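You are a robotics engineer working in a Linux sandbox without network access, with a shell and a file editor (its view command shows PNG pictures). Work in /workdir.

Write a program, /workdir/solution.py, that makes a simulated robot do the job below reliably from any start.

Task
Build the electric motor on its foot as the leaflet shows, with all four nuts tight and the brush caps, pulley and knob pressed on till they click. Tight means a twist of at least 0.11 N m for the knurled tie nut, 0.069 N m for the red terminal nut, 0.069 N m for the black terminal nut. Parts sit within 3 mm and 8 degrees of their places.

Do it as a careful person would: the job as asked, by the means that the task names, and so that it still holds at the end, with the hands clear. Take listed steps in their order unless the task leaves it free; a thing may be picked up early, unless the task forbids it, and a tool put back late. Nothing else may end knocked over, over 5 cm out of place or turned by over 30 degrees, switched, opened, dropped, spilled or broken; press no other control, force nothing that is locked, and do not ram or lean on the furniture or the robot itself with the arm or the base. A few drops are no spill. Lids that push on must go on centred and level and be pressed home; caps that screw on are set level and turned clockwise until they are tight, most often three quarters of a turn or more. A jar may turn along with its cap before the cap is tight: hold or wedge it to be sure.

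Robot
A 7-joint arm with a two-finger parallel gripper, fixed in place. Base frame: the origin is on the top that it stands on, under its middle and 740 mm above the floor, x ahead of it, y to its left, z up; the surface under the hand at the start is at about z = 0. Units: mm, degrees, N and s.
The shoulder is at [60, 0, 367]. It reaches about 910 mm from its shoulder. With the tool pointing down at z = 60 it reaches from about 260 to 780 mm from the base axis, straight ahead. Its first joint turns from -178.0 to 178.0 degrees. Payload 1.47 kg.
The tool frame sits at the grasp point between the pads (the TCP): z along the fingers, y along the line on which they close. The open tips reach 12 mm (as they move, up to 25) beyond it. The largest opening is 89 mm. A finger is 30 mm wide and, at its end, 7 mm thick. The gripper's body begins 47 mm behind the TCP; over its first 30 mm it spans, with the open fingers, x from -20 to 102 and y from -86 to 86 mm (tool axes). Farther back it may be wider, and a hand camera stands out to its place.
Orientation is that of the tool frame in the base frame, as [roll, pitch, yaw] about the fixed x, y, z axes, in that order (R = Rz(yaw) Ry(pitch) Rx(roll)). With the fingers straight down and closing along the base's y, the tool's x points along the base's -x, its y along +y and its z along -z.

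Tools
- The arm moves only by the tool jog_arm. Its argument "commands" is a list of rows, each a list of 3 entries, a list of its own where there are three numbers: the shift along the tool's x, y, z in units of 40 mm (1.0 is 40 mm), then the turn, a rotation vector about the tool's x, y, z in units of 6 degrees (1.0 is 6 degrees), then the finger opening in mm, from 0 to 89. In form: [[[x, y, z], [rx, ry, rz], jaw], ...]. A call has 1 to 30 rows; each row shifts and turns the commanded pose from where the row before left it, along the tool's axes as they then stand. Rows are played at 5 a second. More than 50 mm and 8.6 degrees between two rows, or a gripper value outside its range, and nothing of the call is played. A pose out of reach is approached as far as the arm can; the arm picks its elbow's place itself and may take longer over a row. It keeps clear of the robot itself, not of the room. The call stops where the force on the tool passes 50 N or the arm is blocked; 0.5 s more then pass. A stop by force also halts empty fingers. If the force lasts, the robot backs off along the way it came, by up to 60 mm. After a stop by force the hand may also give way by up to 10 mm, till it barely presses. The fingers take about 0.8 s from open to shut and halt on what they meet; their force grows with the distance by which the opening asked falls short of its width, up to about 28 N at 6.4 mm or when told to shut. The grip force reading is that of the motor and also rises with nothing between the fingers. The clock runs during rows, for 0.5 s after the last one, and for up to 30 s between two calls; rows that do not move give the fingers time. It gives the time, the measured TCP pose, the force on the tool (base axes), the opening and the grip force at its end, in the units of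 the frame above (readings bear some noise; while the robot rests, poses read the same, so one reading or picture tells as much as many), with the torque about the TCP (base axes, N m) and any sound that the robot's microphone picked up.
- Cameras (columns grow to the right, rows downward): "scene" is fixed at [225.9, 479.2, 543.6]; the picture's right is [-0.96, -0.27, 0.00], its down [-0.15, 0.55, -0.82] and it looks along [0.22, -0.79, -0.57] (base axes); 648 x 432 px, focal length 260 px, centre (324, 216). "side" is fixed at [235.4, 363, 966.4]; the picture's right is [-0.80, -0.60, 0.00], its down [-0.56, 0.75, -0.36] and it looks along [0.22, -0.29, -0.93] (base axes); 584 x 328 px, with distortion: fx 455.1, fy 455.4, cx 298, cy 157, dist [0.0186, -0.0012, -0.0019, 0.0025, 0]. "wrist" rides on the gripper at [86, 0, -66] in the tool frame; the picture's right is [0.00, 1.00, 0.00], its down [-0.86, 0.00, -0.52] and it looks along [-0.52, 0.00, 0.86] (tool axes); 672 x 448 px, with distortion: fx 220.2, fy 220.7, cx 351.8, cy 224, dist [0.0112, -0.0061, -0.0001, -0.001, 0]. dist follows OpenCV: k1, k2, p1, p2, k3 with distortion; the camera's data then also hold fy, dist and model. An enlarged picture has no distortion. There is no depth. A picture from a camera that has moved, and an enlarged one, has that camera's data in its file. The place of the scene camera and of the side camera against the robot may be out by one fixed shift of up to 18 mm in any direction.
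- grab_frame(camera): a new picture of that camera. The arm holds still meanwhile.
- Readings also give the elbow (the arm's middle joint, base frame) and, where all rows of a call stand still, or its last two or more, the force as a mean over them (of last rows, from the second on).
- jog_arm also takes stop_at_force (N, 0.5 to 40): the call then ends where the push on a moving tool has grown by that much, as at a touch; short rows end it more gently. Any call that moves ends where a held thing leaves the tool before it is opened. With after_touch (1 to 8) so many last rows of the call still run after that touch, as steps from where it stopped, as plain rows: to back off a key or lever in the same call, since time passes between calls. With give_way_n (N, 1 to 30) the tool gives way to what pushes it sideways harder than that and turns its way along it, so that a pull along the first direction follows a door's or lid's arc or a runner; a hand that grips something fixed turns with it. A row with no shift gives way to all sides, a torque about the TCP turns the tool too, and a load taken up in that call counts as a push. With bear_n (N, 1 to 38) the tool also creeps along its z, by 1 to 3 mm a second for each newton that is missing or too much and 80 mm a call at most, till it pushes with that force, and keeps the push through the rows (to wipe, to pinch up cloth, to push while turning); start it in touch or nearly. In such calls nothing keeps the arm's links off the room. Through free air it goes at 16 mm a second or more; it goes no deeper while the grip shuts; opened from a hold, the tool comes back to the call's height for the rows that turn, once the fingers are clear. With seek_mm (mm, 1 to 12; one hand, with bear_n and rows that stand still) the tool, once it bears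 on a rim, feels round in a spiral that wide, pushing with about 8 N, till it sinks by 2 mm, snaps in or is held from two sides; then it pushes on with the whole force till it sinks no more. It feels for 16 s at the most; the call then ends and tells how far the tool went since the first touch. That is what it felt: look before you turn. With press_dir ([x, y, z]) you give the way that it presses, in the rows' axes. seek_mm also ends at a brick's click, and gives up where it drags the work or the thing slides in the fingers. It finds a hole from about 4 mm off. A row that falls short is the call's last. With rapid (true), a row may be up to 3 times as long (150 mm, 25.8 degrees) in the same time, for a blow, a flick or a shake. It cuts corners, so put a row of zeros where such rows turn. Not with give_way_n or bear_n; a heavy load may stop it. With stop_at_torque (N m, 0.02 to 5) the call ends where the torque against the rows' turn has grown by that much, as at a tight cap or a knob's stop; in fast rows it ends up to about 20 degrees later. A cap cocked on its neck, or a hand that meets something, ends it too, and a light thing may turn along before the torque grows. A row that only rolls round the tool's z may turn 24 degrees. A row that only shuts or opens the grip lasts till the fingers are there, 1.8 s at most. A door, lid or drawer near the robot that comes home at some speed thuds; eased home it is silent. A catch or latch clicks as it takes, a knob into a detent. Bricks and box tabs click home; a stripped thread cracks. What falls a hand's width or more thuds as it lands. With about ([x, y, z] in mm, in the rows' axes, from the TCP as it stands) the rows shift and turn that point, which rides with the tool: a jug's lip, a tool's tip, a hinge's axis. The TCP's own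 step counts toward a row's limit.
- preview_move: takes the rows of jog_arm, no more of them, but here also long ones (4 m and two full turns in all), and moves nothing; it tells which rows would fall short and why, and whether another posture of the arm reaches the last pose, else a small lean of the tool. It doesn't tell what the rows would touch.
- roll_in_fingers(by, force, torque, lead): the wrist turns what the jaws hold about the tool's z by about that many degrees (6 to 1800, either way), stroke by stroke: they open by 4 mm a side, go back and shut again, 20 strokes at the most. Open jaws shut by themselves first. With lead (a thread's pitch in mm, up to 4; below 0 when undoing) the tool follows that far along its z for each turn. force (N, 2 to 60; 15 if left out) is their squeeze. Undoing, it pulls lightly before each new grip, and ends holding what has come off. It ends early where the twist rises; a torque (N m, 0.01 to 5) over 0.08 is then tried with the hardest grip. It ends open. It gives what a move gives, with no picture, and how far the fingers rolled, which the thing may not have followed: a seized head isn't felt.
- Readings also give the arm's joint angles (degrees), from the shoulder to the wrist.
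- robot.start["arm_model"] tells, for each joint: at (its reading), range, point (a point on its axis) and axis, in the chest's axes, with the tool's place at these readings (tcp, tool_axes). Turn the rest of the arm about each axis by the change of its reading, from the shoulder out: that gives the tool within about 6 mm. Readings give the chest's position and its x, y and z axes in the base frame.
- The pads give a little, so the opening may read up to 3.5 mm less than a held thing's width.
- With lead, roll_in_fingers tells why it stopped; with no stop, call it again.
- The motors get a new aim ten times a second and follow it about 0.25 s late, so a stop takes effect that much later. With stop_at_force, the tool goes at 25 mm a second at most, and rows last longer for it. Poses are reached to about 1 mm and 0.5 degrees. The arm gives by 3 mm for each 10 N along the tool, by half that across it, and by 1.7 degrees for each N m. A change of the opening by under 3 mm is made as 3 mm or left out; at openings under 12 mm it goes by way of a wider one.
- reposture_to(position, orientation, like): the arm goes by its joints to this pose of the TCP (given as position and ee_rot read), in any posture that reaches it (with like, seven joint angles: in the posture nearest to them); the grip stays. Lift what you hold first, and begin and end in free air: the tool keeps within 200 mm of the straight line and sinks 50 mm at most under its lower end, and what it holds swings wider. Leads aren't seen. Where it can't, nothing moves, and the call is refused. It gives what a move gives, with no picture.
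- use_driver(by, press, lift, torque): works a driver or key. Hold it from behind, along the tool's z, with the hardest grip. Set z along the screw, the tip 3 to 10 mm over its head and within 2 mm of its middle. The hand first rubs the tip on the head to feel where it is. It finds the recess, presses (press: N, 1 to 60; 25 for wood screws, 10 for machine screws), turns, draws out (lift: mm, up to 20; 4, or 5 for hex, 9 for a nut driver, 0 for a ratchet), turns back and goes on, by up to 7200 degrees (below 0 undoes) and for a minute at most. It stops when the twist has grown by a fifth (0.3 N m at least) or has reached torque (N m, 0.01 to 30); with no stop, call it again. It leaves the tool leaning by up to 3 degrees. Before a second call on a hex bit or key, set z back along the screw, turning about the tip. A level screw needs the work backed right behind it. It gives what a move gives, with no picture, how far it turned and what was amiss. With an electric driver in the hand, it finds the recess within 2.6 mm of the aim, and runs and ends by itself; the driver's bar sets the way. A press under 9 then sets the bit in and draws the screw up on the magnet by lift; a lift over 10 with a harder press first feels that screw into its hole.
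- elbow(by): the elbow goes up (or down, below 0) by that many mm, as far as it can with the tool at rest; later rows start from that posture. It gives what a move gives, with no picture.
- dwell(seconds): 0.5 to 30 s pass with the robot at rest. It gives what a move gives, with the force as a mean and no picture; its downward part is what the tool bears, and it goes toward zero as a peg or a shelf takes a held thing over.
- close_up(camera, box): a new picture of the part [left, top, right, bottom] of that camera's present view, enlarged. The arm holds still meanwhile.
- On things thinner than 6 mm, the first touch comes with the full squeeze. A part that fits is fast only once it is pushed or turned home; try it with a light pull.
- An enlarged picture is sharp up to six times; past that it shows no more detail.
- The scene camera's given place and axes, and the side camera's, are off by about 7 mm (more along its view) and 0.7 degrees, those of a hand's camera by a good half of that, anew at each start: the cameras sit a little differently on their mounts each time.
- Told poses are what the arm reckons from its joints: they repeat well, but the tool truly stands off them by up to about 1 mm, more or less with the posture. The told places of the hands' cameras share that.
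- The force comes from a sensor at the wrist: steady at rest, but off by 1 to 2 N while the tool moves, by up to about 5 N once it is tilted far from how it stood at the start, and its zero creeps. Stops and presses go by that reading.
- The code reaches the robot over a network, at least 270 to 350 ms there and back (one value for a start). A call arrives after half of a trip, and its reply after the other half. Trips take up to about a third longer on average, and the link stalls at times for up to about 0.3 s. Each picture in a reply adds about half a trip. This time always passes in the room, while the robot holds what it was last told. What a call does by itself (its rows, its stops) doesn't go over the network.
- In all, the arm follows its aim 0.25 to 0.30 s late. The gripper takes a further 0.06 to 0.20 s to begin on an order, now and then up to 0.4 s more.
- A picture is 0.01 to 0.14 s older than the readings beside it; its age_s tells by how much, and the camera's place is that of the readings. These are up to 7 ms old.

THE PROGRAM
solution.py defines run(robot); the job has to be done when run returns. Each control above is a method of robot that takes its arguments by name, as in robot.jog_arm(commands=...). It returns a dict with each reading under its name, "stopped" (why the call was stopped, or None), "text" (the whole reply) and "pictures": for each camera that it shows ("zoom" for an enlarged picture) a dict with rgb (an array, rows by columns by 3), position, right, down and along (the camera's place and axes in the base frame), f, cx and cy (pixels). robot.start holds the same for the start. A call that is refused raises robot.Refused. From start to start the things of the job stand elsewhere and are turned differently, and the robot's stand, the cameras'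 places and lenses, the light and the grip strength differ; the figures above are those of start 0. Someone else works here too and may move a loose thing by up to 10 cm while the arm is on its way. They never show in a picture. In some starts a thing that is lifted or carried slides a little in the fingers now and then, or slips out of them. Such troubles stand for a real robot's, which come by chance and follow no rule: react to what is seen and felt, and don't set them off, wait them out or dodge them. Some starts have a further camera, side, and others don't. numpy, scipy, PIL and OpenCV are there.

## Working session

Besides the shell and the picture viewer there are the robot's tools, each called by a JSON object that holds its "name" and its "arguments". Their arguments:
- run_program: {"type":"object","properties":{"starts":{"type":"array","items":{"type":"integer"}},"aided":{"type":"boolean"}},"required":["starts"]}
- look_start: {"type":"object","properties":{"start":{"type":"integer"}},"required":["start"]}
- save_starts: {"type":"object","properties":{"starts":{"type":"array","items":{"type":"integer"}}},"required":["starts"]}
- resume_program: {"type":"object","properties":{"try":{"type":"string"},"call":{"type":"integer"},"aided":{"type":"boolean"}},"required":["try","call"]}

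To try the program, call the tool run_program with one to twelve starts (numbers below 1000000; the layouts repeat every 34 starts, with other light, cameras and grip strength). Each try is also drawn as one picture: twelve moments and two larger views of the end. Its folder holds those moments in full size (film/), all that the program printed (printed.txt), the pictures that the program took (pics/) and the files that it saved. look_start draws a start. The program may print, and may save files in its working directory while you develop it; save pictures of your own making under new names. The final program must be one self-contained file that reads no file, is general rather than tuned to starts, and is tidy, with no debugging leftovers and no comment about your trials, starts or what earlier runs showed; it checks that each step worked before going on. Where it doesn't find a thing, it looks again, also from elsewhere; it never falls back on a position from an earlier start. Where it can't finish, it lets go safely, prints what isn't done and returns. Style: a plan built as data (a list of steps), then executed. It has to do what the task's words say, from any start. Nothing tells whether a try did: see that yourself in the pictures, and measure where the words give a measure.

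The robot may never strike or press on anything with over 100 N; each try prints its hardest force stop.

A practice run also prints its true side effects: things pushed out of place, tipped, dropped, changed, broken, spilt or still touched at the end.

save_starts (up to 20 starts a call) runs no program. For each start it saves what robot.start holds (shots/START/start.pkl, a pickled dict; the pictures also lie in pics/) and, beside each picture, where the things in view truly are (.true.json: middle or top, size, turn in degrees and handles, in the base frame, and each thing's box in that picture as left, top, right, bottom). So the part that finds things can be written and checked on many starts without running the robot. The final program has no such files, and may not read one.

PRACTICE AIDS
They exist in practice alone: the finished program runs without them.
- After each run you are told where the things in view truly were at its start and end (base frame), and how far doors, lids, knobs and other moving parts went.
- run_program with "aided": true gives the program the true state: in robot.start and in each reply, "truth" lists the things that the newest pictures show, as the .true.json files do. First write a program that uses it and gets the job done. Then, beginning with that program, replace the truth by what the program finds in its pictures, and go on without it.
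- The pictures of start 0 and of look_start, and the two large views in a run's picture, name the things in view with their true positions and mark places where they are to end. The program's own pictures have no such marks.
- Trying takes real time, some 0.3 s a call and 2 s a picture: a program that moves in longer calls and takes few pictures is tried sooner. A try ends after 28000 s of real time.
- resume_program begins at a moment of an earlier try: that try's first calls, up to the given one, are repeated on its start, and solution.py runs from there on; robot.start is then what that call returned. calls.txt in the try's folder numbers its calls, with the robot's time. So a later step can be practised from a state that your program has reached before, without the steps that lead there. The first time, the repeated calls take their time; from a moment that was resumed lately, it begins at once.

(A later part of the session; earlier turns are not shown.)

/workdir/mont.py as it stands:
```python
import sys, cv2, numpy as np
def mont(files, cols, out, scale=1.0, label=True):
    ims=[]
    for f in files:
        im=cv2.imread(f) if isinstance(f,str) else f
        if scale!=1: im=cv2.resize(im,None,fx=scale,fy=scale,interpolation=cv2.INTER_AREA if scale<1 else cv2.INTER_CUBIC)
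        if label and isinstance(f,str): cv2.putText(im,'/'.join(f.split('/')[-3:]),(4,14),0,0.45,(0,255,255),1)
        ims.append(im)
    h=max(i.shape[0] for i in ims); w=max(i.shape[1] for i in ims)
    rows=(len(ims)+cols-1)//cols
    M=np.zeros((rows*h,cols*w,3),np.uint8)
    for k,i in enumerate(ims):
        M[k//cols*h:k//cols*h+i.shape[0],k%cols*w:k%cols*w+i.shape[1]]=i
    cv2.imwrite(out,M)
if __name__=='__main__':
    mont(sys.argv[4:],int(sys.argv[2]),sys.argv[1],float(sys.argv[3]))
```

{"name": "run_program", "arguments": {"starts": [34,37,38,43,44,45,46,47]}}

```text
start 34: the program ran to its end; ended at 1465 s after 575 calls; force stops 0; side effects: em brush0 is still touched; picture: runs/026_start34/film.png
truly, at the start (base frame, mm): steel spacer middle [511.0, 187.0, 6.0], turned -116.0 degrees; brass spacer middle [315.0, 92.0, 8.0], turned 31.0 degrees; steel spacer middle [393.0, 292.0, 6.0], turned 119.0 degrees; brass spacer middle [784.0, 182.0, 8.0], turned 110.0 degrees; field core middle [627.0, 214.0, 9.0], turned -136.0 degrees; field coil middle [453.0, 221.0, 22.0], turned -155.0 degrees; motor armature middle [602.0, 372.0, 43.0], turned 165.0 degrees; brush plate middle [425.0, -96.0, 15.0], turned -143.0 degrees; carbon brush middle [717.0, 141.0, 16.0], turned -153.0 degrees; carbon brush middle [683.0, 124.0, 16.0], turned -153.0 degrees; copper switch wheel middle [635.0, 82.0, 6.0], turned 75.0 degrees; knurled tie nut middle [515.0, -57.0, 5.0], turned -95.0 degrees; knurled tie nut middle [343.0, -189.0, 5.0], turned -62.0 degrees; brush cap middle [370.0, -12.0, 8.0], turned 119.0 degrees; brush cap middle [151.0, -48.0, 8.0], turned -77.0 degrees; teal motor pulley middle [356.0, 206.0, 7.0], turned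 145.0 degrees
truly, at the end (base frame, mm): steel spacer middle [523.0, 103.0, 20.0], turned -157.0 degrees; brass spacer middle [522.0, 102.0, 52.0], turned 12.0 degrees; steel spacer middle [463.0, 43.0, 20.0], turned 79.0 degrees; brass spacer middle [464.0, 43.0, 52.0], turned 140.0 degrees; field core middle [502.0, 64.0, 35.0], turned -135.0 degrees; field coil middle [522.0, 44.0, 36.0], turned 45.0 degrees; motor armature middle [493.0, 73.0, 59.0], turned 134.0 degrees; brush plate middle [492.0, 73.0, 65.0], turned -135.0 degrees; carbon brush middle [483.0, 82.0, 143.0], turned -132.0 degrees; carbon brush middle [502.0, 63.0, 68.0], turned 150.0 degrees; copper switch wheel middle [635.0, 82.0, 6.0], turned 75.0 degrees; knurled tie nut middle [523.0, 102.0, 68.0], turned -6.0 degrees; knurled tie nut middle [463.0, 43.0, 68.0], turned -85.0 degrees; brush cap middle [370.0, -12.0, 8.0], turned 119.0 degrees; brush cap middle [151.0, -48.0, 8.0], turned -77.0 degrees; teal motor pulley middle [356.0, 206.0, 7.0], turned 145.0 degrees
carbon brush: it does not go on.
carbon brush: it does not go on.
carbon brush: it does not go on.
carbon brush: it does not go on.
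carbon brush: it does not go on.
carbon brush: it does not go on.
Stopped: the carbon brush could not be fitted. Not done: carbon brush, brush cap, brush cap, pulley, black nut, red nut, switch wheel, switch knob.

start 37: the program ran to its end; ended at 2220 s after 895 calls; force stops 0; side effects: none; picture: runs/026_start37/film.png
truly, at the start (base frame, mm): steel spacer middle [234.0, 556.0, 6.0], turned 174.0 degrees; brass spacer middle [456.0, 718.0, 8.0], turned -60.0 degrees; steel spacer middle [173.0, 392.0, 6.0], turned -1.0 degrees; brass spacer middle [408.0, 629.0, 8.0], turned 174.0 degrees; field core middle [90.0, 592.0, 9.0], turned -177.0 degrees; field coil middle [69.0, 431.0, 22.0], turned -177.0 degrees; motor armature middle [391.0, 423.0, 43.0], turned -105.0 degrees; brush plate middle [358.0, 212.0, 15.0], turned -87.0 degrees; carbon brush middle [379.0, 563.0, 16.0], turned -68.0 degrees; carbon brush middle [393.0, 528.0, 16.0], turned -68.0 degrees; copper switch wheel middle [378.0, 341.0, 6.0], turned -105.0 degrees; knurled tie nut middle [266.0, 256.0, 5.0], turned -166.0 degrees; knurled tie nut middle [255.0, 304.0, 5.0], turned -179.0 degrees; brush cap middle [359.0, 127.0, 8.0], turned -98.0 degrees; brush cap middle [406.0, 481.0, 8.0], turned -115.0 degrees; teal motor pulley middle [275.0, 548.0, 7.0], turned 8.0 degrees
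truly, at the end (base frame, mm): steel spacer middle [297.0, 358.0, 20.0], turned -116.0 degrees; brass spacer middle [297.0, 358.0, 52.0], turned -61.0 degrees; steel spacer middle [297.0, 442.0, 20.0], turned -11.0 degrees; brass spacer middle [297.0, 442.0, 52.0], turned 174.0 degrees; field core middle [310.0, 400.0, 35.0], turned -90.0 degrees; field coil middle [338.0, 400.0, 36.0], turned 90.0 degrees; motor armature middle [297.0, 400.0, 59.0], turned -95.0 degrees; brush plate middle [297.0, 400.0, 65.0], turned 90.0 degrees; copper switch wheel middle [245.0, 352.0, 23.0], turned -75.0 degrees; knurled tie nut middle [297.0, 358.0, 68.0], turned -173.0 degrees; knurled tie nut middle [297.0, 442.0, 68.0], turned 139.0 degrees; brush cap middle [284.0, 400.0, 74.0], turned -108.0 degrees; brush cap middle [310.0, 400.0, 74.0], turned 156.0 degrees; teal motor pulley middle [297.0, 400.0, 99.0], turned -1.0 degrees; cream switch knob middle [245.0, 352.0, 36.0], turned 165.0 degrees; red terminal nut middle [245.0, 458.0, 25.0], turned -9.0 degrees
pulley: the arm was held up on its way.
switch knob: the arm was held up on its way.
The motor is built.

start 38: the program ran to its end; ended at 2236 s after 958 calls; force stops 0; side effects: none; picture: runs/026_start38/film.png
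truly, at the start (base frame, mm): steel spacer middle [162.0, 406.0, 6.0], turned 140.0 degrees; brass spacer middle [323.0, 353.0, 8.0], turned 164.0 degrees; steel spacer middle [370.0, 207.0, 6.0], turned 121.0 degrees; brass spacer middle [237.0, 238.0, 8.0], turned 82.0 degrees; field core middle [8.0, 373.0, 9.0], turned 57.0 degrees; field coil middle [257.0, 86.0, 22.0], turned -93.0 degrees; motor armature middle [214.0, 186.0, 43.0], turned 28.0 degrees; brush plate middle [619.0, 273.0, 15.0], turned 24.0 degrees; carbon brush middle [237.0, 353.0, 16.0], turned -37.0 degrees; carbon brush middle [267.0, 330.0, 16.0], turned -37.0 degrees; copper switch wheel middle [607.0, 118.0, 6.0], turned -115.0 degrees; knurled tie nut middle [374.0, 393.0, 5.0], turned 25.0 degrees; knurled tie nut middle [588.0, 195.0, 5.0], turned -73.0 degrees; brush cap middle [398.0, 55.0, 8.0], turned 124.0 degrees; brush cap middle [690.0, 145.0, 8.0], turned -14.0 degrees; teal motor pulley middle [722.0, 381.0, 7.0], turned 179.0 degrees
truly, at the end (base frame, mm): steel spacer middle [493.0, 297.0, 20.0], turned 139.0 degrees; brass spacer middle [408.0, 297.0, 52.0], turned 154.0 degrees; steel spacer middle [408.0, 297.0, 20.0], turned 91.0 degrees; brass spacer middle [492.0, 297.0, 52.0], turned 62.0 degrees; field core middle [450.0, 310.0, 35.0], turned 0.0 degrees; field coil middle [450.0, 338.0, 36.0], turned 0.0 degrees; motor armature middle [450.0, 297.0, 59.0], turned 18.0 degrees; brush plate middle [451.0, 297.0, 65.0], turned 0.0 degrees; copper switch wheel middle [498.0, 245.0, 23.0], turned -155.0 degrees; knurled tie nut middle [408.0, 297.0, 68.0], turned -90.0 degrees; knurled tie nut middle [492.0, 297.0, 68.0], turned -114.0 degrees; brush cap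 middle [451.0, 310.0, 75.0], turned -166.0 degrees; brush cap middle [450.0, 284.0, 74.0], turned 61.0 degrees; teal motor pulley middle [450.0, 297.0, 99.0], turned -171.0 degrees; cream switch knob middle [498.0, 245.0, 36.0], turned 171.0 degrees; red terminal nut middle [392.0, 245.0, 25.0], turned -178.0 degrees
tie nut: it is not where it was.
brush cap: the arm was held up on its way.
pulley: the arm was held up on its way.
switch knob: the arm was held up on its way.
The motor is built.

start 43: the program ran to its end; ended at 1288 s after 536 calls; force stops 1, the hardest at 50 N; side effects: em brush1 is still touched; picture: runs/026_start43/film.png
truly, at the start (base frame, mm): steel spacer middle [550.0, 360.0, 6.0], turned 137.0 degrees; brass spacer middle [331.0, 195.0, 8.0], turned -124.0 degrees; steel spacer middle [398.0, 61.0, 6.0], turned -49.0 degrees; brass spacer middle [294.0, 8.0, 8.0], turned 85.0 degrees; field core middle [289.0, 272.0, 9.0], turned -8.0 degrees; field coil middle [430.0, 159.0, 22.0], turned 6.0 degrees; motor armature middle [328.0, 141.0, 43.0], turned 62.0 degrees; brush plate middle [696.0, 272.0, 15.0], turned 28.0 degrees; carbon brush middle [387.0, 399.0, 16.0], turned 9.0 degrees; carbon brush middle [425.0, 405.0, 16.0], turned 9.0 degrees; copper switch wheel middle [642.0, 183.0, 6.0], turned -103.0 degrees; knurled tie nut middle [462.0, 110.0, 5.0], turned -13.0 degrees; knurled tie nut middle [417.0, 316.0, 5.0], turned 143.0 degrees; brush cap middle [483.0, 415.0, 8.0], turned -54.0 degrees; brush cap middle [612.0, 73.0, 8.0], turned 59.0 degrees; teal motor pulley middle [605.0, 289.0, 7.0], turned 32.0 degrees
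truly, at the end (base frame, mm): steel spacer middle [458.0, 247.0, 20.0], turned 128.0 degrees; brass spacer middle [458.0, 247.0, 52.0], turned -153.0 degrees; steel spacer middle [542.0, 247.0, 20.0], turned -28.0 degrees; brass spacer middle [542.0, 246.0, 52.0], turned 128.0 degrees; field core middle [500.0, 260.0, 35.0], turned 0.0 degrees; field coil middle [500.0, 288.0, 36.0], turned 0.0 degrees; motor armature middle [500.0, 247.0, 59.0], turned 62.0 degrees; brush plate middle [500.0, 247.0, 65.0], turned 0.0 degrees; carbon brush middle [500.0, 259.0, 134.0], turned -2.0 degrees; copper switch wheel middle [642.0, 183.0, 6.0], turned -103.0 degrees; knurled tie nut middle [542.0, 247.0, 68.0], turned -13.0 degrees; knurled tie nut middle [458.0, 247.0, 68.0], turned 39.0 degrees; brush cap middle [483.0, 415.0, 8.0], turned -54.0 degrees; brush cap middle [612.0, 73.0, 8.0], turned 59.0 degrees; teal motor pulley middle [605.0, 289.0, 7.0], turned 32.0 degrees; cream switch knob middle [563.0, 75.0, 7.0], turned 66.0 degrees
brass spacer: it is not where it was.
carbon brush: it does not go on.
carbon brush: the arm was held up on its way.
carbon brush: the arm was held up on its way.
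carbon brush: the arm was held up on its way.
carbon brush: the arm was held up on its way.
carbon brush: the arm was held up on its way.
Stopped: the carbon brush could not be fitted. Not done: carbon brush, carbon brush, brush cap, brush cap, pulley, black nut, red nut, switch wheel, switch knob.

start 44: the program ran to its end; ended at 2182 s after 908 calls; force stops 0; side effects: none; picture: runs/026_start44/film.png
truly, at the start (base frame, mm): steel spacer middle [455.0, 177.0, 6.0], turned -92.0 degrees; brass spacer middle [421.0, -54.0, 8.0], turned 120.0 degrees; steel spacer middle [389.0, 250.0, 6.0], turned 76.0 degrees; brass spacer middle [544.0, 271.0, 8.0], turned 132.0 degrees; field core middle [337.0, 174.0, 9.0], turned 39.0 degrees; field coil middle [491.0, 411.0, 22.0], turned 161.0 degrees; motor armature middle [435.0, 277.0, 43.0], turned -106.0 degrees; brush plate middle [311.0, 2.0, 15.0], turned -140.0 degrees; carbon brush middle [673.0, 225.0, 16.0], turned -153.0 degrees; copper switch wheel middle [313.0, -105.0, 6.0], turned 143.0 degrees; knurled tie nut middle [549.0, 14.0, 5.0], turned -12.0 degrees; knurled tie nut middle [379.0, -201.0, 5.0], turned -60.0 degrees; brush cap middle [371.0, -62.0, 8.0], turned -32.0 degrees; brush cap middle [633.0, 97.0, 8.0], turned 42.0 degrees; teal motor pulley middle [295.0, 75.0, 7.0], turned 27.0 degrees; cream switch knob middle [606.0, 44.0, 7.0], turned -136.0 degrees
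truly, at the end (base frame, mm): steel spacer middle [523.0, 102.0, 20.0], turned -43.0 degrees; brass spacer middle [522.0, 102.0, 52.0], turned 130.0 degrees; steel spacer middle [463.0, 43.0, 20.0], turned 46.0 degrees; brass spacer middle [463.0, 43.0, 52.0], turned 111.0 degrees; field core middle [502.0, 64.0, 35.0], turned -135.0 degrees; field coil middle [522.0, 44.0, 36.0], turned 45.0 degrees; motor armature middle [493.0, 73.0, 59.0], turned -136.0 degrees; brush plate middle [493.0, 73.0, 65.0], turned -135.0 degrees; carbon brush middle [484.0, 82.0, 68.0], turned 155.0 degrees; copper switch wheel middle [422.0, 75.0, 23.0], turned -177.0 degrees; knurled tie nut middle [523.0, 102.0, 68.0], turned 46.0 degrees; knurled tie nut middle [463.0, 43.0, 68.0], turned -37.0 degrees; brush cap middle [484.0, 82.0, 74.0], turned -39.0 degrees; brush cap middle [502.0, 64.0, 74.0], turned 2.0 degrees; teal motor pulley middle [493.0, 73.0, 99.0], turned 17.0 degrees; cream switch knob middle [422.0, 76.0, 36.0], turned -96.0 degrees
pulley: the arm was held up on its way.
switch knob: the arm was held up on its way.
The motor is built.

start 45: the program ran to its end; ended at 524 s after 304 calls; force stops 0; side effects: none; picture: runs/026_start45/film.png
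truly, at the start (base frame, mm): steel spacer middle [259.0, 315.0, 6.0], turned -150.0 degrees; brass spacer middle [220.0, 274.0, 8.0], turned 68.0 degrees; steel spacer middle [366.0, 264.0, 6.0], turned -91.0 degrees; brass spacer middle [231.0, 58.0, 8.0], turned 88.0 degrees; field core middle [471.0, 418.0, 9.0], turned -12.0 degrees; field coil middle [445.0, 161.0, 22.0], turned -59.0 degrees; motor armature middle [317.0, 289.0, 43.0], turned -162.0 degrees; brush plate middle [695.0, 366.0, 15.0], turned -12.0 degrees; carbon brush middle [330.0, 362.0, 16.0], turned 18.0 degrees; carbon brush middle [366.0, 374.0, 16.0], turned 18.0 degrees; copper switch wheel middle [537.0, 197.0, 6.0], turned -67.0 degrees; knurled tie nut middle [600.0, 371.0, 5.0], turned -146.0 degrees; knurled tie nut middle [686.0, 197.0, 5.0], turned 157.0 degrees; brush cap middle [368.0, 220.0, 8.0], turned 174.0 degrees; brush cap middle [647.0, 47.0, 8.0], turned -92.0 degrees; teal motor pulley middle [598.0, 444.0, 7.0], turned -175.0 degrees
truly, at the end (base frame, mm): steel spacer middle [542.0, 297.0, 20.0], turned -140.0 degrees; brass spacer middle [458.0, 297.0, 52.0], turned 49.0 degrees; steel spacer middle [458.0, 297.0, 20.0], turned -60.0 degrees; brass spacer middle [542.0, 297.0, 52.0], turned 99.0 degrees; field core middle [500.0, 310.0, 35.0], turned 0.0 degrees; field coil middle [500.0, 338.0, 36.0], turned 0.0 degrees; motor armature middle [386.0, 367.0, 18.0], turned 174.0 degrees; brush plate middle [695.0, 366.0, 15.0], turned -12.0 degrees; carbon brush middle [329.0, 364.0, 16.0], turned 22.0 degrees; carbon brush middle [364.0, 378.0, 16.0], turned 22.0 degrees; copper switch wheel middle [537.0, 197.0, 6.0], turned -67.0 degrees; knurled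 tie nut middle [600.0, 371.0, 5.0], turned -146.0 degrees; knurled tie nut middle [686.0, 197.0, 5.0], turned 157.0 degrees; brush cap middle [368.0, 220.0, 8.0], turned 174.0 degrees; brush cap middle [647.0, 47.0, 8.0], turned -92.0 degrees; teal motor pulley middle [598.0, 444.0, 7.0], turned -175.0 degrees
steel spacer: it has turned in the fingers.
brass spacer: the arm was held up on its way.
armature: the arm was held up on its way.
armature: there is no room to take it.
armature: there is no room to take it.
armature: there is no room to take it.
armature: there is no room to take it.
armature: there is no room to take it.
Stopped: the armature could not be fitted. Not done: armature, brush plate, tie nut, tie nut, carbon brush, carbon brush, brush cap, brush cap, pulley, black nut, red nut, switch wheel, switch knob.

start 46: the program ran to its end; ended at 1324 s after 611 calls; force stops 0; side effects: none; picture: runs/026_start46/film.png
truly, at the start (base frame, mm): steel spacer middle [502.0, -39.0, 6.0], turned 86.0 degrees; brass spacer middle [529.0, 9.0, 8.0], turned 81.0 degrees; steel spacer middle [262.0, 38.0, 6.0], turned 107.0 degrees; brass spacer middle [584.0, -28.0, 8.0], turned 1.0 degrees; field core middle [376.0, -37.0, 9.0], turned 136.0 degrees; field coil middle [235.0, -235.0, 22.0], turned 155.0 degrees; motor armature middle [343.0, 171.0, 43.0], turned -44.0 degrees; brush plate middle [625.0, -186.0, 15.0], turned -81.0 degrees; carbon brush middle [460.0, 75.0, 16.0], turned -36.0 degrees; carbon brush middle [491.0, 53.0, 16.0], turned -36.0 degrees; copper switch wheel middle [325.0, -155.0, 6.0], turned 1.0 degrees; knurled tie nut middle [333.0, -339.0, 5.0], turned -24.0 degrees; knurled tie nut middle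 [745.0, -268.0, 5.0], turned -6.0 degrees; brush cap middle [534.0, -67.0, 8.0], turned 18.0 degrees; brush cap middle [644.0, -92.0, 8.0], turned -164.0 degrees; teal motor pulley middle [499.0, -265.0, 7.0], turned -119.0 degrees
truly, at the end (base frame, mm): steel spacer middle [463.0, -113.0, 20.0], turned -4.0 degrees; brass spacer middle [523.0, -173.0, 52.0], turned 71.0 degrees; steel spacer middle [523.0, -173.0, 20.0], turned 67.0 degrees; brass spacer middle [463.0, -114.0, 52.0], turned 65.0 degrees; field core middle [502.0, -135.0, 35.0], turned -45.0 degrees; field coil middle [522.0, -114.0, 36.0], turned -45.0 degrees; motor armature middle [493.0, -143.0, 59.0], turned -94.0 degrees; brush plate middle [492.0, -143.0, 65.0], turned -45.0 degrees; carbon brush middle [460.0, 76.0, 16.0], turned -36.0 degrees; carbon brush middle [496.0, 42.0, 15.0], turned 30.0 degrees; copper switch wheel middle [325.0, -155.0, 6.0], turned 1.0 degrees; knurled tie nut middle [463.0, -114.0, 68.0], turned 5.0 degrees; knurled tie nut middle [523.0, -173.0, 68.0], turned -21.0 degrees; brush cap middle [534.0, -67.0, 8.0], turned 18.0 degrees; brush cap middle [644.0, -92.0, 8.0], turned -164.0 degrees; teal motor pulley middle [499.0, -265.0, 7.0], turned -119.0 degrees
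brass spacer: it is not where it was.
carbon brush: the arm was held up on its way.
carbon brush: it is not where it was.
carbon brush: it is not where it was.
carbon brush: it is not where it was.
carbon brush: it is not where it was.
carbon brush: it is not where it was.
Stopped: the carbon brush could not be fitted. Not done: carbon brush, carbon brush, brush cap, brush cap, pulley, black nut, red nut, switch wheel, switch knob.

start 47: the program ran to its end; ended at 2893 s after 1098 calls; force stops 0; side effects: none; picture: runs/026_start47/film.png
truly, at the start (base frame, mm): steel spacer middle [35.0, 361.0, 6.0], turned -118.0 degrees; brass spacer middle [125.0, 471.0, 8.0], turned 139.0 degrees; steel spacer middle [99.0, 376.0, 6.0], turned -18.0 degrees; brass spacer middle [208.0, 67.0, 8.0], turned 26.0 degrees; field core middle [321.0, 370.0, 9.0], turned 180.0 degrees; field coil middle [223.0, 264.0, 22.0], turned -50.0 degrees; motor armature middle [211.0, 156.0, 43.0], turned 3.0 degrees; brush plate middle [535.0, 349.0, 15.0], turned 25.0 degrees; copper switch wheel middle [563.0, -18.0, 6.0], turned -110.0 degrees; knurled tie nut middle [544.0, 203.0, 5.0], turned 2.0 degrees; knurled tie nut middle [513.0, 91.0, 5.0], turned -90.0 degrees; brush cap middle [401.0, 103.0, 8.0], turned 41.0 degrees; brush cap middle [565.0, 154.0, 8.0], turned -146.0 degrees; teal motor pulley middle [407.0, 414.0, 7.0], turned 78.0 degrees; cream switch knob middle [384.0, 55.0, 7.0], turned 138.0 degrees; red terminal nut middle [652.0, 319.0, 6.0], turned -69.0 degrees
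truly, at the end (base frame, mm): steel spacer middle [443.0, 247.0, 20.0], turned -179.0 degrees; brass spacer middle [443.0, 247.0, 52.0], turned -11.0 degrees; steel spacer middle [359.0, 247.0, 20.0], turned -58.0 degrees; brass spacer middle [358.0, 247.0, 52.0], turned 46.0 degrees; field core middle [400.0, 260.0, 35.0], turned 0.0 degrees; field coil middle [401.0, 288.0, 36.0], turned 0.0 degrees; motor armature middle [400.0, 247.0, 59.0], turned -7.0 degrees; brush plate middle [400.0, 246.0, 65.0], turned 0.0 degrees; copper switch wheel middle [448.0, 195.0, 23.0], turned -140.0 degrees; knurled tie nut middle [358.0, 247.0, 68.0], turned 3.0 degrees; knurled tie nut middle [442.0, 247.0, 68.0], turned -99.0 degrees; brush cap middle [400.0, 260.0, 75.0], turned 101.0 degrees; brush cap middle [400.0, 233.0, 74.0], turned -77.0 degrees; teal motor pulley middle [400.0, 247.0, 99.0], turned 166.0 degrees; cream switch knob middle [448.0, 195.0, 36.0], turned -152.0 degrees; red terminal nut middle [342.0, 195.0, 25.0], turned -75.0 degrees
pulley: the arm was held up on its way.
black nut: it does not get tight.
red nut: it is not where it was.
red nut: it does not get tight.
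The motor is built.
```

```bash
cd /workdir; for s in 34 37 38 43 44 45 46 47; do echo == $s; grep -E "TROUBLE|SLIDE|stock" runs/026_start$s/trace.txt | cut -c1-230 | head -12; done
```

```text
== 34
#95 t134 stock missing [] low []
#158 t278   SLIDE field core [-0.08 -0.94 -0.05] down [-0.01 -0.    1.  ] sup 0.91
#182 t342   SLIDE brass spacer [-0.01 -0.18  2.22] down [0.01 0.   1.  ] sup 0.82
#495 t1195   SLIDE carbon brush [-0.01  0.09 -5.74] down [0. 0. 1.] sup 0.59
#505 t1232 TROUBLE it does not go on in thread insert set_part [  3. -21.  95.] 6.0 stopped in row 4: the force on the tool changed by as much as was asked; the commanded pose now lies on the row's line, as far along as the tool g
#518 t1283 TROUBLE it does not go on in thread insert set_part [ 10. -14.  95.] 6.0 stopped in row 4: the force on the tool changed by as much as was asked; the commanded pose now lies on the row's line, as far along as the tool g
#531 t1319 TROUBLE it does not go on in thread insert set_part [  9. -14.  95.] 6.0 stopped in row 4: the force on the tool changed by as much as was asked; the commanded pose now lies on the row's line, as far along as the tool g
#536 t1325   SLIDE carbon brush [-0.04  0.03 -3.9 ] down [0.01 0.01 1.  ] sup 0.58
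#547 t1369 TROUBLE it does not go on in thread insert set_part [ 10. -15.  95.] 6.0 stopped in row 4: the force on the tool changed by as much as was asked; the commanded pose now lies on the row's line, as far along as the tool g
#561 t1409 TROUBLE it does not go on in thread insert set_part [ 10. -14.  95.] 6.0 stopped in row 3: the force on the tool changed by as much as was asked; the commanded pose now lies on the row's line, as far along as the tool g
#574 t1463 TROUBLE it does not go on in thread insert set_part [ 10. -15.  95.] 6.0 stopped in row 4: the force on the tool changed by as much as was asked; the commanded pose now lies on the row's line, as far along as the tool g
#575 t1465 TROUBLE the carbon brush could not be fitted in persist carry_out g [ 10. -15. 170.] 6.0 None
== 37
#91 t128 stock missing [] low []
#463 t1135   SLIDE carbon brush [-0.03 -0.03 12.98] down [-0.  0.  1.] sup 0.64
#587 t1391 TROUBLE the arm was held up on its way in go press persist [  1.   0. 137.] 32.0 None
#885 t2202 TROUBLE the arm was held up on its way in go press persist [ 48. -52.  80.] 22.0 None
== 38
#91 t107 stock missing [] low []
#375 t803 TROUBLE it is not where it was in pick set_part persist [ 138. -102.   62.] 32.6 None
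#394 t827 stock missing [] low []
#524 t1196   SLIDE carbon brush [-0.01 -0.1  -2.02] down [ 0.01 -0.    1.  ] sup 0.56
#593 t1346 TROUBLE the arm was held up on its way in go press persist [ -3. -21. 120.] 20.1 None
#632 t1413 TROUBLE the arm was held up on its way in go press persist [ -0.  -0. 138.] 32.0 None
#948 t2218 TROUBLE the arm was held up on its way in go press persist [ 48. -53.  78.] 22.1 None
== 43
#95 t131 stock missing [] low []
#175 t313   SLIDE brass spacer [-0.09 -0.18 -0.77] down [ 0.01 -0.    1.  ] sup 0.69
#188 t341 TROUBLE it is not where it was in pick set_part persist [-205. -238.   63.] 28.1 None
#207 t370 stock missing [] low []
#494 t1177   SLIDE carbon brush [ 0.    0.04 -5.96] down [-0. -0.  1.] sup 0.48
#505 t1241 TROUBLE it does not go on in thread insert set_part [-0. 18. 96.] 6.1 stopped in row 3: the force on the tool changed by as much as was asked; the commanded pose now lies on the row's line, as far along as the tool got
#510 t1250   SLIDE carbon brush [0.02 0.17 1.08] down [-0. -0.  1.] sup 0.47
#511 t1252 TROUBLE the arm was held up on its way in go thread insert [  6.  10. 119.] 6.1 None
#517 t1261 TROUBLE the arm was held up on its way in go thread insert [  6.   8. 119.] 6.1 stopped in row 4: the force on the tool passed its limit at 50 N (the readings are from after the stop); the commanded pose is now the meas
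#523 t1269 TROUBLE the arm was held up on its way in go thread insert [  8.   9. 119.] 6.1 None
#529 t1278 TROUBLE the arm was held up on its way in go thread insert [  7.   9. 119.] 6.1 None
#535 t1286 TROUBLE the arm was held up on its way in go thread insert [  7.   9. 119.] 6.1 None
== 44
#95 t125 stock missing [] low []
#154 t264   SLIDE field core [ 0.05 -0.67 -0.25] down [-0.    0.01  1.  ] sup 0.86
#245 t431   SLIDE armature [0.15 0.09 1.06] down [-0.01  0.    1.  ] sup 0.61
#552 t1263   SLIDE brush cap [-0.02  0.29  0.64] down [ 0.01 -0.    1.  ] sup 0.95
#597 t1345 TROUBLE the arm was held up on its way in go press persist [ -0.  -0. 140.] 32.0 None
#898 t2164 TROUBLE the arm was held up on its way in go press persist [ 48. -51.  80.] 22.0 None
== 45
#95 t118 stock missing [] low []
#132 t207 TROUBLE it has turned in the fingers in mind_hold g insert [ 42.  -0. 122.] 13.6 None
#176 t307 TROUBLE the arm was held up on its way in go travel insert [-281.  -23.   46.] 5.6 stopped in row 1: the held thing left the tool; the commanded pose is now the measured one
#195 t332 stock missing [] low []
#254 t442   SLIDE field coil [ 0.07 -0.68  0.25] down [0. 0. 1.] sup 0.73
#275 t480 TROUBLE the arm was held up on its way in swing travel insert [-22.   1. 172.] 0.0 the held thing left the tool; the commanded pose is now the measured one
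#294 t505 stock missing [] low [('armature', 0.51, 90)]
#294 t505 TROUBLE there is no room to take it in pick set_part persist [ 48. -55. 330.] 88.8 None
#296 t511 TROUBLE there is no room to take it in pick set_part persist [ 48. -56. 350.] 88.8 None
#298 t514 TROUBLE there is no room to take it in pick set_part persist [ 48. -57. 370.] 88.8 None
#300 t517 TROUBLE there is no room to take it in pick set_part persist [ 48. -56. 390.] 88.8 None
#302 t520 TROUBLE there is no room to take it in pick set_part persist [ 48. -56. 410.] 88.8 None
== 46
#91 t116 stock missing [] low []
#166 t297 TROUBLE it is not where it was in pick set_part persist [-18. 146.  63.] 27.9 None
#185 t325 stock missing [] low []
#489 t1141 TROUBLE the arm was held up on its way in go travel insert [-134.  140.  167.] 0.0 stopped in row 6: the held thing left the tool; the commanded pose is now the measured one
#508 t1164 stock missing [] low []
#513 t1174 TROUBLE it is not where it was in pick set_part persist [-134.  141.   77.] 20.4 None
#532 t1199 stock missing [] low []
#537 t1209 TROUBLE it is not where it was in pick set_part persist [-134.  141.   78.] 19.9 None
#556 t1235 stock missing [] low []
#561 t1245 TROUBLE it is not where it was in pick set_part persist [-133.  142.   78.] 19.5 None
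#580 t1273 stock missing [] low []
#585 t1283 TROUBLE it is not where it was in pick set_part persist [-134.  140.   78.] 19.9 None
== 47
#87 t116 stock missing [] low []
#587 t1394 TROUBLE the arm was held up on its way in go press persist [  1.   0. 142.] 32.0 None
#807 t2057 TROUBLE it does not get tight in screw persist carry_out [ -8. -56.  47.] 26.4 None
#832 t2112 TROUBLE it is not where it was in pick set_part persist [253.  72.  63.] 32.8 None
#851 t2138 stock missing [] low []
#1021 t2729 TROUBLE it does not get tight in screw persist carry_out [-55. -51.  47.] 26.4 None
```

```bash
cd /workdir; sed -n '/STEP 7 /,$p' runs/026_start44/trace.txt | cut -c1-170
```

```text
#253 t447 STEP 7 brush plate sounds 
#253 t447   grip brush plate at [178. -79.   9.] lean 0 world 0 twist 39 margin 12 goal 12.18 off [ 0.  -0.  19.9]
#258 t456   fit pick o031 sup 0.93 n 412 d [ 0.15 -0.25  0.  ] [ 0.    0.   -0.17] paint 0.72
#262 t463   fit pick o032 sup 0.89 n 354 d [-0.28  0.24  0.  ] [ 0.    0.   -0.34] paint 0.37
#267 t473   fit mind_hold o033 sup 0.89 n 382 d [-0.1  -0.33  0.15] [0.   0.18 0.  ] paint 0.5
#270 t479    play {'stop_at_force': 4} part [-0.32 -0.34 95.7 ] F [-0.5  0.7 -0.3] gap 48.0 None 
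#273 t490    play {'stop_at_force': 4} part [-0.1  -0.27 60.3 ] F [-0.5  0.3  0.6] gap 48.0 stopped in row 6: the force  
#276 t493   fit check o034 sup 0.91 n 342 d [ 0.03 -0.13  0.05] [0. 0. 0.] paint 0.67
#276 t493 STEP 8 tie nut sounds 
#276 t493   grip tie nut at [ 2. 82.  0.] lean 0 world 0 twist -46 margin 12 goal 1.01 off [ 0.  8. 27.]
#281 t501   fit pick o035 sup 0.62 n 160 d [ 0.06 -0.47  0.  ] [0. 0. 0.] paint 0.18
#285 t508   fit pick o036 sup 0.74 n 139 d [0.18 0.7  0.  ] [0. 0. 0.] paint 0.07
#290 t515   fit mind_hold o037 sup 0.72 n 142 d [-0.02  0.22  0.06] [-0.    0.12 -0.  ] paint 0.27
#293 t522    play {'stop_at_force': 4} part [-41.71  -0.56  68.  ] F [-1.3  0.8  0.2] gap 19.5 stopped in row 14: the force 
#296 t525   fit check o038 sup 0.71 n 161 d [-0.12 -0.03 -0.35] [0. 0. 0.] paint 0.32
#296 t525   stroke 180
#362 t786    play {'stop_at_torque': 0.15} part [-42.4    0.07  89.9 ] F [-1.4 -0.1  0.4] gap 19.5 stopped in row 15: the torqu 
#365 t794    play {'stop_at_torque': 0.15} part [-41.2    0.28  90.2 ] F [-2.6  0.3  0.8] gap 19.5 stopped in row 3: the torque 
#368 t797   fit check o039 sup 0.82 n 99 d [-0.21  0.1   0.11] [0. 0. 0.] paint 0.14
#368 t797 STEP 9 tie nut sounds 
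#368 t797   grip tie nut at [274. 113.   0.] lean 0 world 0 twist -3 margin 12 goal 1.01 off [ 0.  0. 27.]
#373 t805   fit pick o040 sup 0.7 n 158 d [ 0.36 -0.6   0.  ] [0. 0. 0.] paint 0.14
#379 t815   fit pick o041 sup 0.66 n 144 d [0.18 0.79 0.  ] [0. 0. 0.] paint 0.09
#384 t821   fit mind_hold o042 sup 0.72 n 143 d [-0.04 -0.05  0.26] [ 0.   -0.01  0.  ] paint 0.16
#389 t831    play {'stop_at_force': 4} part [42.04 -0.14 68.3 ] F [-0.6  0.3  0.3] gap 20.0 stopped in row 13: the force 
#392 t835   fit check o043 sup 0.64 n 160 d [ 0.03 -0.02 -0.47] [0. 0. 0.] paint 0.11
#392 t835   stroke 180
#458 t1096    play {'stop_at_torque': 0.15} part [40.61  1.77 90.2 ] F [-0.9 -1.   0.4] gap 19.5 stopped in row 20: the torqu 
#461 t1105    play {'stop_at_torque': 0.15} part [42.17 -0.49 90.  ] F [-1.2  0.1  0.4] gap 19.5 stopped in row 3: the torque 
#464 t1108   fit check o044 sup 0.68 n 102 d [-0.33  0.   -0.04] [0. 0. 0.] paint 0.11
#464 t1108 STEP 10 carbon brush sounds 
#464 t1108   grip carbon brush at [-199.    8.    4.] lean 0 world 0 twist -2 margin 6 goal 4.26 off [-7.9  1.4 38.7]
#469 t1117   fit pick o045 sup 0.93 n 43 d [0.22 0.16 0.  ] [0. 0. 0.] paint 0.0
#473 t1123   fit pick o046 sup 0.75 n 28 d [-0.4   0.06  0.  ] [0. 0. 0.] paint 0.0
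#478 t1132   fit mind_hold o047 sup 0.66 n 43 d [-0.01 -0.07  0.02] [-0.    0.01  0.  ] paint 0.03
#481 t1140    play {'stop_at_force': 4} part [-0.14 13.22 60.43] F [-0.4  0.2  0.3] gap 6.0 None 
#484 t1143   fit check o048 sup 0.94 n 35 d [0.05 0.05 0.3 ] [0. 0. 0.] paint 0.0
#484 t1143 STEP 11 carbon brush sounds 
#484 t1143   grip carbon brush at [-235.   19.    4.] lean 0 world 0 twist -3 margin 12 goal 12.18 off [ 7.9 -1.4 38.7]
#489 t1151   fit pick o049 sup 0.95 n 41 d [ 0.43 -0.07  0.  ] [0. 0. 0.] paint 0.0
#493 t1158   fit pick o050 sup 0.78 n 29 d [-0.3   0.57  0.  ] [0. 0. 0.] paint 0.0
#498 t1166   fit mind_hold o051 sup 0.6 n 46 d [-0.01 -0.1   0.09] [-0.    0.02 -0.  ] paint 0.05
#502 t1176    play {'stop_at_force': 4} part [  0.02 -12.57  60.8 ] F [-0.6 -0.2  0.2] gap 6.0 None 
#505 t1179   fit check o052 sup 0.71 n 17 d [0.05 0.09 0.41] [0. 0. 0.] paint 0.0
#505 t1179 STEP 12 brush cap sounds 
#505 t1179   grip brush cap at [-116.   81.    0.] lean 0 world 0 twist -5 margin 12 goal 12.22 off [ 0.  0. 29.]
#510 t1187   fit pick o053 sup 0.89 n 101 d [ 0.47 -0.04  0.  ] [0. 0. 0.] paint 0.63
#514 t1194   fit pick o054 sup 0.99 n 83 d [-0.16  0.86  0.  ] [0. 0. 0.] paint 0.22
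#519 t1201   fit mind_hold o055 sup 0.95 n 81 d [-0.08 -0.24 -0.13] [-0.    0.13 -0.  ] paint 0.05
#521 t1207    play {'stop_at_force': 4} part [-0.42 13.61 74.6 ] F [-0.4  0.1  1.3] gap 14.5 stopped in row 13: the force 
#522 t1214    play {'bear_n': 4, 'seek_mm': 2} part [ 0.07 13.25 67.1 ] F [-0.73  0.16  3.79] gap 14.5 stopped in row 3: it sank an 
#523 t1216    play {'stop_at_force': 4} part [-0.07 13.25 67.1 ] F [-0.8  0.   3. ] gap 14.5 None 
#526 t1219   fit check o056 sup 0.89 n 102 d [-0.09 -0.   -0.49] [0. 0. 0.] paint 0.0
#532 t1230    play {'stop_at_force': 4} part [ -2.59  21.64 107.9 ] F [-0.3  0.   1.1] gap 0.0 stopped in row 10: the force 
#533 t1233    play {'bear_n': 12} part [ -2.8   21.43 106.4 ] F [-3.35 -0.32 10.63] gap 0.0 None ['heard: snap']
#535 t1235   fit check o057 sup 0.87 n 104 d [-0.07 -0.04 -0.38] [0. 0. 0.] paint 0.0
#535 t1235 STEP 13 brush cap sounds ['heard: snap']
#535 t1235   grip brush cap at [181.   9.   0.] lean 0 world 0 twist -4 margin 12 goal 12.23 off [ 0.  0. 29.]
#540 t1243   fit pick o058 sup 0.96 n 102 d [ 0.24 -0.31  0.  ] [0. 0. 0.] paint 0.44
#547 t1254   fit pick o059 sup 0.96 n 82 d [0.28 0.39 0.  ] [0. 0. 0.] paint 0.17
#552 t1263   fit mind_hold o060 sup 0.95 n 86 d [-0.03  0.29  0.64] [-0.    0.06 -0.  ] paint 0.03
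#552 t1263   SLIDE brush cap [-0.02  0.29  0.64] down [ 0.01 -0.    1.  ] sup 0.95
#557 t1274    play {'stop_at_force': 4} part [  0.15 -12.79  66.76] F [-0.5  0.1  0.5] gap 14.5 stopped in row 19: the force 
#560 t1277   fit check o062 sup 0.95 n 64 d [-0.1   0.01 -0.85] [0. 0. 0.] paint 0.01
#566 t1288    play {'stop_at_force': 4} part [  1.44 -21.   107.9 ] F [-0.3 -0.1  1.3] gap 0.0 stopped in row 8: the force  
#567 t1290    play {'bear_n': 12} part [  1.16 -20.86 106.5 ] F [-3.    0.66 10.57] gap 0.0 None ['heard: snap']
#569 t1293   fit check o063 sup 0.9 n 63 d [-0.05  0.12 -0.83] [0. 0. 0.] paint 0.02
#569 t1293 STEP 14 pulley sounds ['heard: snap']
#569 t1293   grip pulley at [ 138. -142.    0.] lean 0 world 0 twist -3 margin 12 goal 1.02 off [ 0.   0.  26.5]
#574 t1302   fit pick o064 sup 0.79 n 233 d [ 0.46 -0.41  0.  ] [0. 0. 0.] paint 0.57
#578 t1309   fit pick o065 sup 0.69 n 213 d [-0.24  0.33  0.  ] [0. 0. 0.] paint 0.22
#583 t1318   fit mind_hold o066 sup 0.79 n 206 d [-0.05  0.2  -0.43] [ 0.    0.08 -0.  ] paint 0.1
#585 t1324    play {'stop_at_force': 4} part [-0.15 -0.06 93.4 ] F [-0.5 -0.2  0.6] gap 26.0 None 
#588 t1327   fit check o067 sup 0.84 n 234 d [-0.06  0.24 -0.62] [0. 0. 0.] paint 0.41
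#594 t1338    play {'stop_at_force': 4} part [ -1.03   0.   131.  ] F [-0.5 -0.1  0.9] gap 0.0 stopped in row 8: the force  
#595 t1340    play {'bear_n': 12} part [ -1.81   0.36 130.7 ] F [-3.09 -0.05 11.34] gap 0.0 None 
#596 t1343    play {'bear_n': 18} part [ -2.02   0.43 129.6 ] F [-5.05 -0.4  17.01] gap 0.0 None ['heard: snap']
#597 t1345    play {} part [ -0.04  -0.28 140.3 ] F [-0.34  0.18  0.17] gap 32.0 None ['heard: snap']
#597 t1345 TROUBLE the arm was held up on its way in go press persist [ -0.  -0. 140.] 32.0 None
#605 t1359    play {'stop_at_force': 4} part [ -0.26   0.36 129.9 ] F [-0.5  0.2  0.8] gap 0.0 stopped in row 10: the force ['heard: snap']
#607 t1361   fit check o068 sup 0.84 n 234 d [-0.3   0.05 -0.05] [0. 0. 0.] paint 0.47
#607 t1361 STEP 15 black nut sounds ['heard: snap']
#607 t1361   grip black nut at [ 242. -173.    0.] lean 20 world 20 twist -5 margin 12 goal 6.42 off [-2.2  1.8 30.6]
#612 t1370   fit pick o069 sup 0.7 n 165 d [ 0.69 -0.28  0.  ] [0. 0. 0.] paint 0.41
#617 t1378   fit pick o070 sup 0.7 n 149 d [-0.35  0.53  0.  ] [0. 0. 0.] paint 0.25
#622 t1389   fit mind_hold o071 sup 0.77 n 150 d [ 0.03  0.15 -0.34] [-0.  -0.1  0. ] paint 0.45
#625 t1395    play {'stop_at_force': 4} part [-12.67 -53.43  24.7 ] F [-1.7  2.1  0.7] gap 20.0 stopped in row 7: the force  
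#628 t1398   fit check o072 sup 0.58 n 167 d [-0.15 -0.08 -0.81] [0. 0. 0.] paint 0.39
#628 t1398   stroke 65
#733 t1725    play {'stop_at_torque': 0.11} part [-10.86 -58.76  46.6 ] F [-0.4 -0.7  0.4] gap 20.0 stopped in row 3: the torque 
#736 t1730    play {'stop_at_torque': 0.11} part [-10.29 -59.32  46.3 ] F [-1.  -1.2  0.5] gap 20.0 stopped in row 4: the torque 
#739 t1733   fit check o073 sup 0.58 n 124 d [ 0.08  0.17 -0.39] [0. 0. 0.] paint 0.11
#739 t1733 STEP 16 red nut sounds 
#739 t1733   grip red nut at [ 189. -145.    0.] lean 0 world 0 twist 3 margin 12 goal 0.28 off [-6.9  4.  27.5]
#744 t1744   fit pick o074 sup 0.72 n 160 d [ 0.3  -0.32  0.  ] [0. 0. 0.] paint 0.53
#748 t1750   fit pick o075 sup 0.66 n 164 d [-0.24 -0.44  0.  ] [0. 0. 0.] paint 0.31
#753 t1763   fit mind_hold o076 sup 0.79 n 164 d [ 0.04 -0.15 -0.19] [ 0.   -0.04  0.  ] paint 0.61
#757 t1770    play {'stop_at_force': 4} part [-57.86 -52.47  24.5 ] F [-0.1 -0.2  0.3] gap 20.0 stopped in row 7: the force  
#760 t1773   fit check o077 sup 0.71 n 160 d [-0.53  0.3  -0.15] [0. 0. 0.] paint 0.45
#760 t1773   stroke 85
#841 t2062    play {'stop_at_torque': 0.11} part [-57.53 -51.83  46.5 ] F [-1.2 -0.7  0.7] gap 20.0 stopped in row 8: the torque 
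#844 t2068    play {'stop_at_torque': 0.11} part [-57.46 -51.34  46.2 ] F [-0.5  0.   0.1] gap 19.5 stopped in row 3: the torque 
#847 t2072   fit check o078 sup 0.55 n 126 d [-0.35 -0.6  -0.22] [0. 0. 0.] paint 0.27
#847 t2072 STEP 17 switch wheel sounds 
#847 t2072   grip switch wheel at [253.  -2.   0.] lean 0 world 0 twist -3 margin 12 goal 4.02 off [ 0.   0.  29.2]
#852 t2082   fit pick o079 sup 0.54 n 242 d [ 0.77 -0.71  0.  ] [0. 0. 0.] paint 0.3
#856 t2089   fit pick o080 sup 0.69 n 114 d [0.17 0.29 0.  ] [0. 0. 0.] paint 0.02
#861 t2097   fit mind_hold o081 sup 0.77 n 113 d [-0.01 -0.13 -0.33] [ 0. -0.  0.] paint 0.05
#863 t2106    play {'stop_at_force': 4} part [ 48.25 -51.6   17.  ] F [0.  0.2 0.5] gap 13.5 stopped in row 27: the force 
#866 t2109   fit check o082 sup 0.6 n 195 d [-0.2  -0.38 -0.17] [0. 0. 0.] paint 0.4
#866 t2109 STEP 18 switch knob sounds 
#866 t2109   grip switch knob at [-59. 100.   0.] lean 0 world 0 twist -30 margin 12 goal 4.03 off [ 0.   0.  27.5]
#871 t2117   fit pick o083 sup 0.91 n 156 d [ 0.46 -0.38  0.  ] [0. 0. 0.] paint 0.43
#876 t2125   fit pick o084 sup 0.82 n 136 d [0.12 0.82 0.  ] [0. 0. 0.] paint 0.06
#881 t2133   fit mind_hold o085 sup 0.95 n 137 d [0.01 0.26 0.09] [-0.   -0.29  0.  ] paint 0.26
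#886 t2143    play {'stop_at_force': 4} part [ 48.21 -52.44  30.6 ] F [-0.2  0.3  0. ] gap 16.0 stopped in row 13: the force 
#889 t2147   fit check o086 sup 0.88 n 156 d [-0.02 -0.09  0.42] [0. 0. 0.] paint 0.72
#895 t2157    play {'stop_at_force': 4} part [ 47.9  -51.75  68.2 ] F [-0.2  0.1  1.2] gap 0.0 stopped in row 7: the force  
#896 t2159    play {'bear_n': 12} part [ 47.62 -51.61  67.7 ] F [-3.56 -0.6  11.6 ] gap 0.0 None 
#897 t2162    play {'bear_n': 18} part [ 47.48 -51.47  66.9 ] F [-5.83 -1.1  17.35] gap 0.0 None ['heard: snap']
#898 t2164    play {} part [ 47.9  -51.47  80.4 ] F [0.06 0.25 0.46] gap 22.0 None ['heard: snap']
#898 t2164 TROUBLE the arm was held up on its way in go press persist [ 48. -51.  80.] 22.0 None
#906 t2178    play {'stop_at_force': 4} part [ 47.76 -52.18  67.1 ] F [0.2 0.2 0.4] gap 0.0 stopped in row 8: the force  ['heard: snap']
#908 t2181   fit check o087 sup 0.87 n 158 d [-0.04  0.16  0.21] [0. 0. 0.] paint 0.63
```

```bash
cd /workdir; sed -n '/STEP 10 /,$p' runs/026_start43/trace.txt | cut -c1-200 | head -24; ls runs/026_start43/o | tail -14; ls runs/026_start37/o | grep brush | head -12;  sed -n '/STEP 1 /,/STEP 2/p' runs/026_start45/trace.txt | cut -c1-200; ls runs/026_start45/o | head -14
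```

```text
#479 t1149 STEP 10 carbon brush sounds 
#479 t1149   grip carbon brush at [-75. 158.   4.] lean 0 world 0 twist -78 margin 12 goal 4.24 off [ 6.1 -5.1 38.7]
#484 t1159   fit pick o045 sup 0.92 n 43 d [ 0.1  -0.34  0.  ] [0. 0. 0.] paint 0.0
#489 t1167   fit pick o046 sup 0.81 n 26 d [-0.13  0.63  0.  ] [0. 0. 0.] paint 0.0
#494 t1177   fit mind_hold o047 sup 0.35 n 41 d [0.01 0.08 0.86] [-0.   -0.03  0.  ] paint 0.21
#494 t1177   SLIDE carbon brush [ 0.    0.04 -5.96] down [-0. -0.  1.] sup 0.48
#499 t1186    play {'stop_at_force': 4} part [-0.59 12.21 76.5 ] F [-0.2 -0.5  0.6] gap 6.1 stopped in row 3: the force  
#500 t1205    play {'bear_n': 4, 'seek_mm': 2} part [-0.7  11.2  63.42] F [0.13 0.04 4.37] gap 6.1 None 
#501 t1207    play {'stop_at_force': 4} part [-0.8  11.33 63.43] F [-0.4  0.7  1.5] gap 6.1 stopped in row 4: the force  
#502 t1224    play {'bear_n': 4, 'seek_mm': 3} part [-1.14 11.75 63.6 ] F [-0.29 -0.52  4.47] gap 6.1 None 
#503 t1226    play {'stop_at_force': 4} part [-1.15 11.75 63.7 ] F [ 0.4 -0.9  1.9] gap 6.1 stopped in row 4: the force  
#504 t1240    play {'bear_n': 4, 'seek_mm': 4} part [-1.36 11.54 63.53] F [-0.65  0.68  4.61] gap 6.1 stopped in row 3: it sank an 
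#505 t1241    play {'stop_at_force': 4} part [-1.26 11.54 63.53] F [-0.4 -0.4  1.6] gap 6.1 stopped in row 3: the force  
#505 t1241 TROUBLE it does not go on in thread insert set_part [-0. 18. 96.] 6.1 stopped in row 3: the force on the tool changed by as much as was asked; the commanded pose now lies on the row's line,
#510 t1250   fit mind_hold o049 sup 0.47 n 41 d [0.02 0.17 1.08] [-0.   -0.05 -0.  ] paint 0.22
#510 t1250   SLIDE carbon brush [0.02 0.17 1.08] down [-0. -0.  1.] sup 0.47
#511 t1252    play {} part [ 1.02 15.42 85.46] F [-5.9 -1.8 19.3] gap 6.1 None 
#511 t1252 TROUBLE the arm was held up on its way in go thread insert [  6.  10. 119.] 6.1 None
#512 t1255    play {} part [ -0.42  12.86 127.08] F [-0.4 -0.1  0.7] gap 6.1 None 
#516 t1259   fit mind_hold o051 sup 0.61 n 41 d [-0.   -0.07  0.24] [0.   0.04 0.  ] paint 0.16
#517 t1261    play {} part [ 0.48 13.16 85.78] F [-0.4  0.   2.6] gap 6.1 stopped in row 4: the force  
#517 t1261 TROUBLE the arm was held up on its way in go thread insert [  6.   8. 119.] 6.1 stopped in row 4: the force on the tool passed its limit at 50 N (the readings are from after the stop); the 
#522 t1267   fit mind_hold o052 sup 0.54 n 41 d [-0.   -0.03  0.15] [ 0.    0.03 -0.  ] paint 0.26
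#523 t1269    play {} part [ 2.42 14.32 85.66] F [-5.6 -2.7 20.9] gap 6.1 None 
041_tie_nut_pick.jpg
042_tie_nut_mind_hold.jpg
043_tie_nut_check.jpg
044_tie_nut_check.jpg
045_carbon_brush_pick.jpg
046_carbon_brush_pick.jpg
047_carbon_brush_mind_hold.jpg
048_slid.jpg
049_carbon_brush_mind_hold.jpg
050_slid.jpg
051_carbon_brush_mind_hold.jpg
052_carbon_brush_mind_hold.jpg
053_carbon_brush_mind_hold.jpg
054_carbon_brush_mind_hold.jpg
029_brush_plate_pick.jpg
030_brush_plate_pick.jpg
031_brush_plate_mind_hold.jpg
032_brush_plate_check.jpg
043_carbon_brush_pick.jpg
044_carbon_brush_pick.jpg
045_carbon_brush_mind_hold.jpg
047_carbon_brush_check.jpg
048_carbon_brush_pick.jpg
049_carbon_brush_pick.jpg
050_carbon_brush_mind_hold.jpg
051_carbon_brush_check.jpg
#118 t185 STEP 1 steel spacer sounds 
#118 t185   grip steel spacer at [-241.   18.    0.] lean 0 world 0 twist -38 margin 12 goal 4.01 off [ 0.  0. 27.]
#123 t193   fit pick o005 sup 0.53 n 135 d [-0.73  0.62  0.  ] [0. 0. 0.] paint 0.89
#127 t200   fit pick o006 sup 0.59 n 101 d [ 0.22 -0.49  0.  ] [0. 0. 0.] paint 0.48
#132 t207   fit mind_hold o007 sup 0.44 n 101 d [-0.   -0.16 -0.72] [-0.   -0.03 -0.  ] paint 0.52
#132 t207 TROUBLE it has turned in the fingers in mind_hold g insert [ 42.  -0. 122.] 13.6 None
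#137 t213   fit mind_hold o008 sup 0.94 n 102 d [-0.05 -0.06 -0.35] [ 0.    0.06 -0.  ] paint 0.45
#141 t231    play {'stop_at_force': 4} part [42.28 -0.2  14.  ] F [-0.2  0.3  0.3] gap 13.6 stopped in row 8: the force  
#144 t234   fit check o009 sup 0.76 n 82 d [ 0.1   0.04 -0.41] [0. 0. 0.] paint 0.29
#144 t234 STEP 2 field core sounds 
001_steel_spacer_pick.jpg
002_steel_spacer_pick.jpg
003_steel_spacer_mind_hold.jpg
004_steel_spacer_check.jpg
005_steel_spacer_pick.jpg
006_steel_spacer_pick.jpg
007_steel_spacer_mind_hold.jpg
008_steel_spacer_mind_hold.jpg
009_steel_spacer_check.jpg
010_field_core_pick.jpg
011_field_core_pick.jpg
012_field_core_mind_hold.jpg
013_field_core_check.jpg
014_brass_spacer_pick.jpg
```

```bash
cd /workdir; python3 mont.py v/m.png 3 0.8 runs/026_start43/o/04[5678]* runs/026_start43/o/054* runs/026_start37/o/04[45]* runs/026_start45/o/00[78]*
```

```text
(no output)
```

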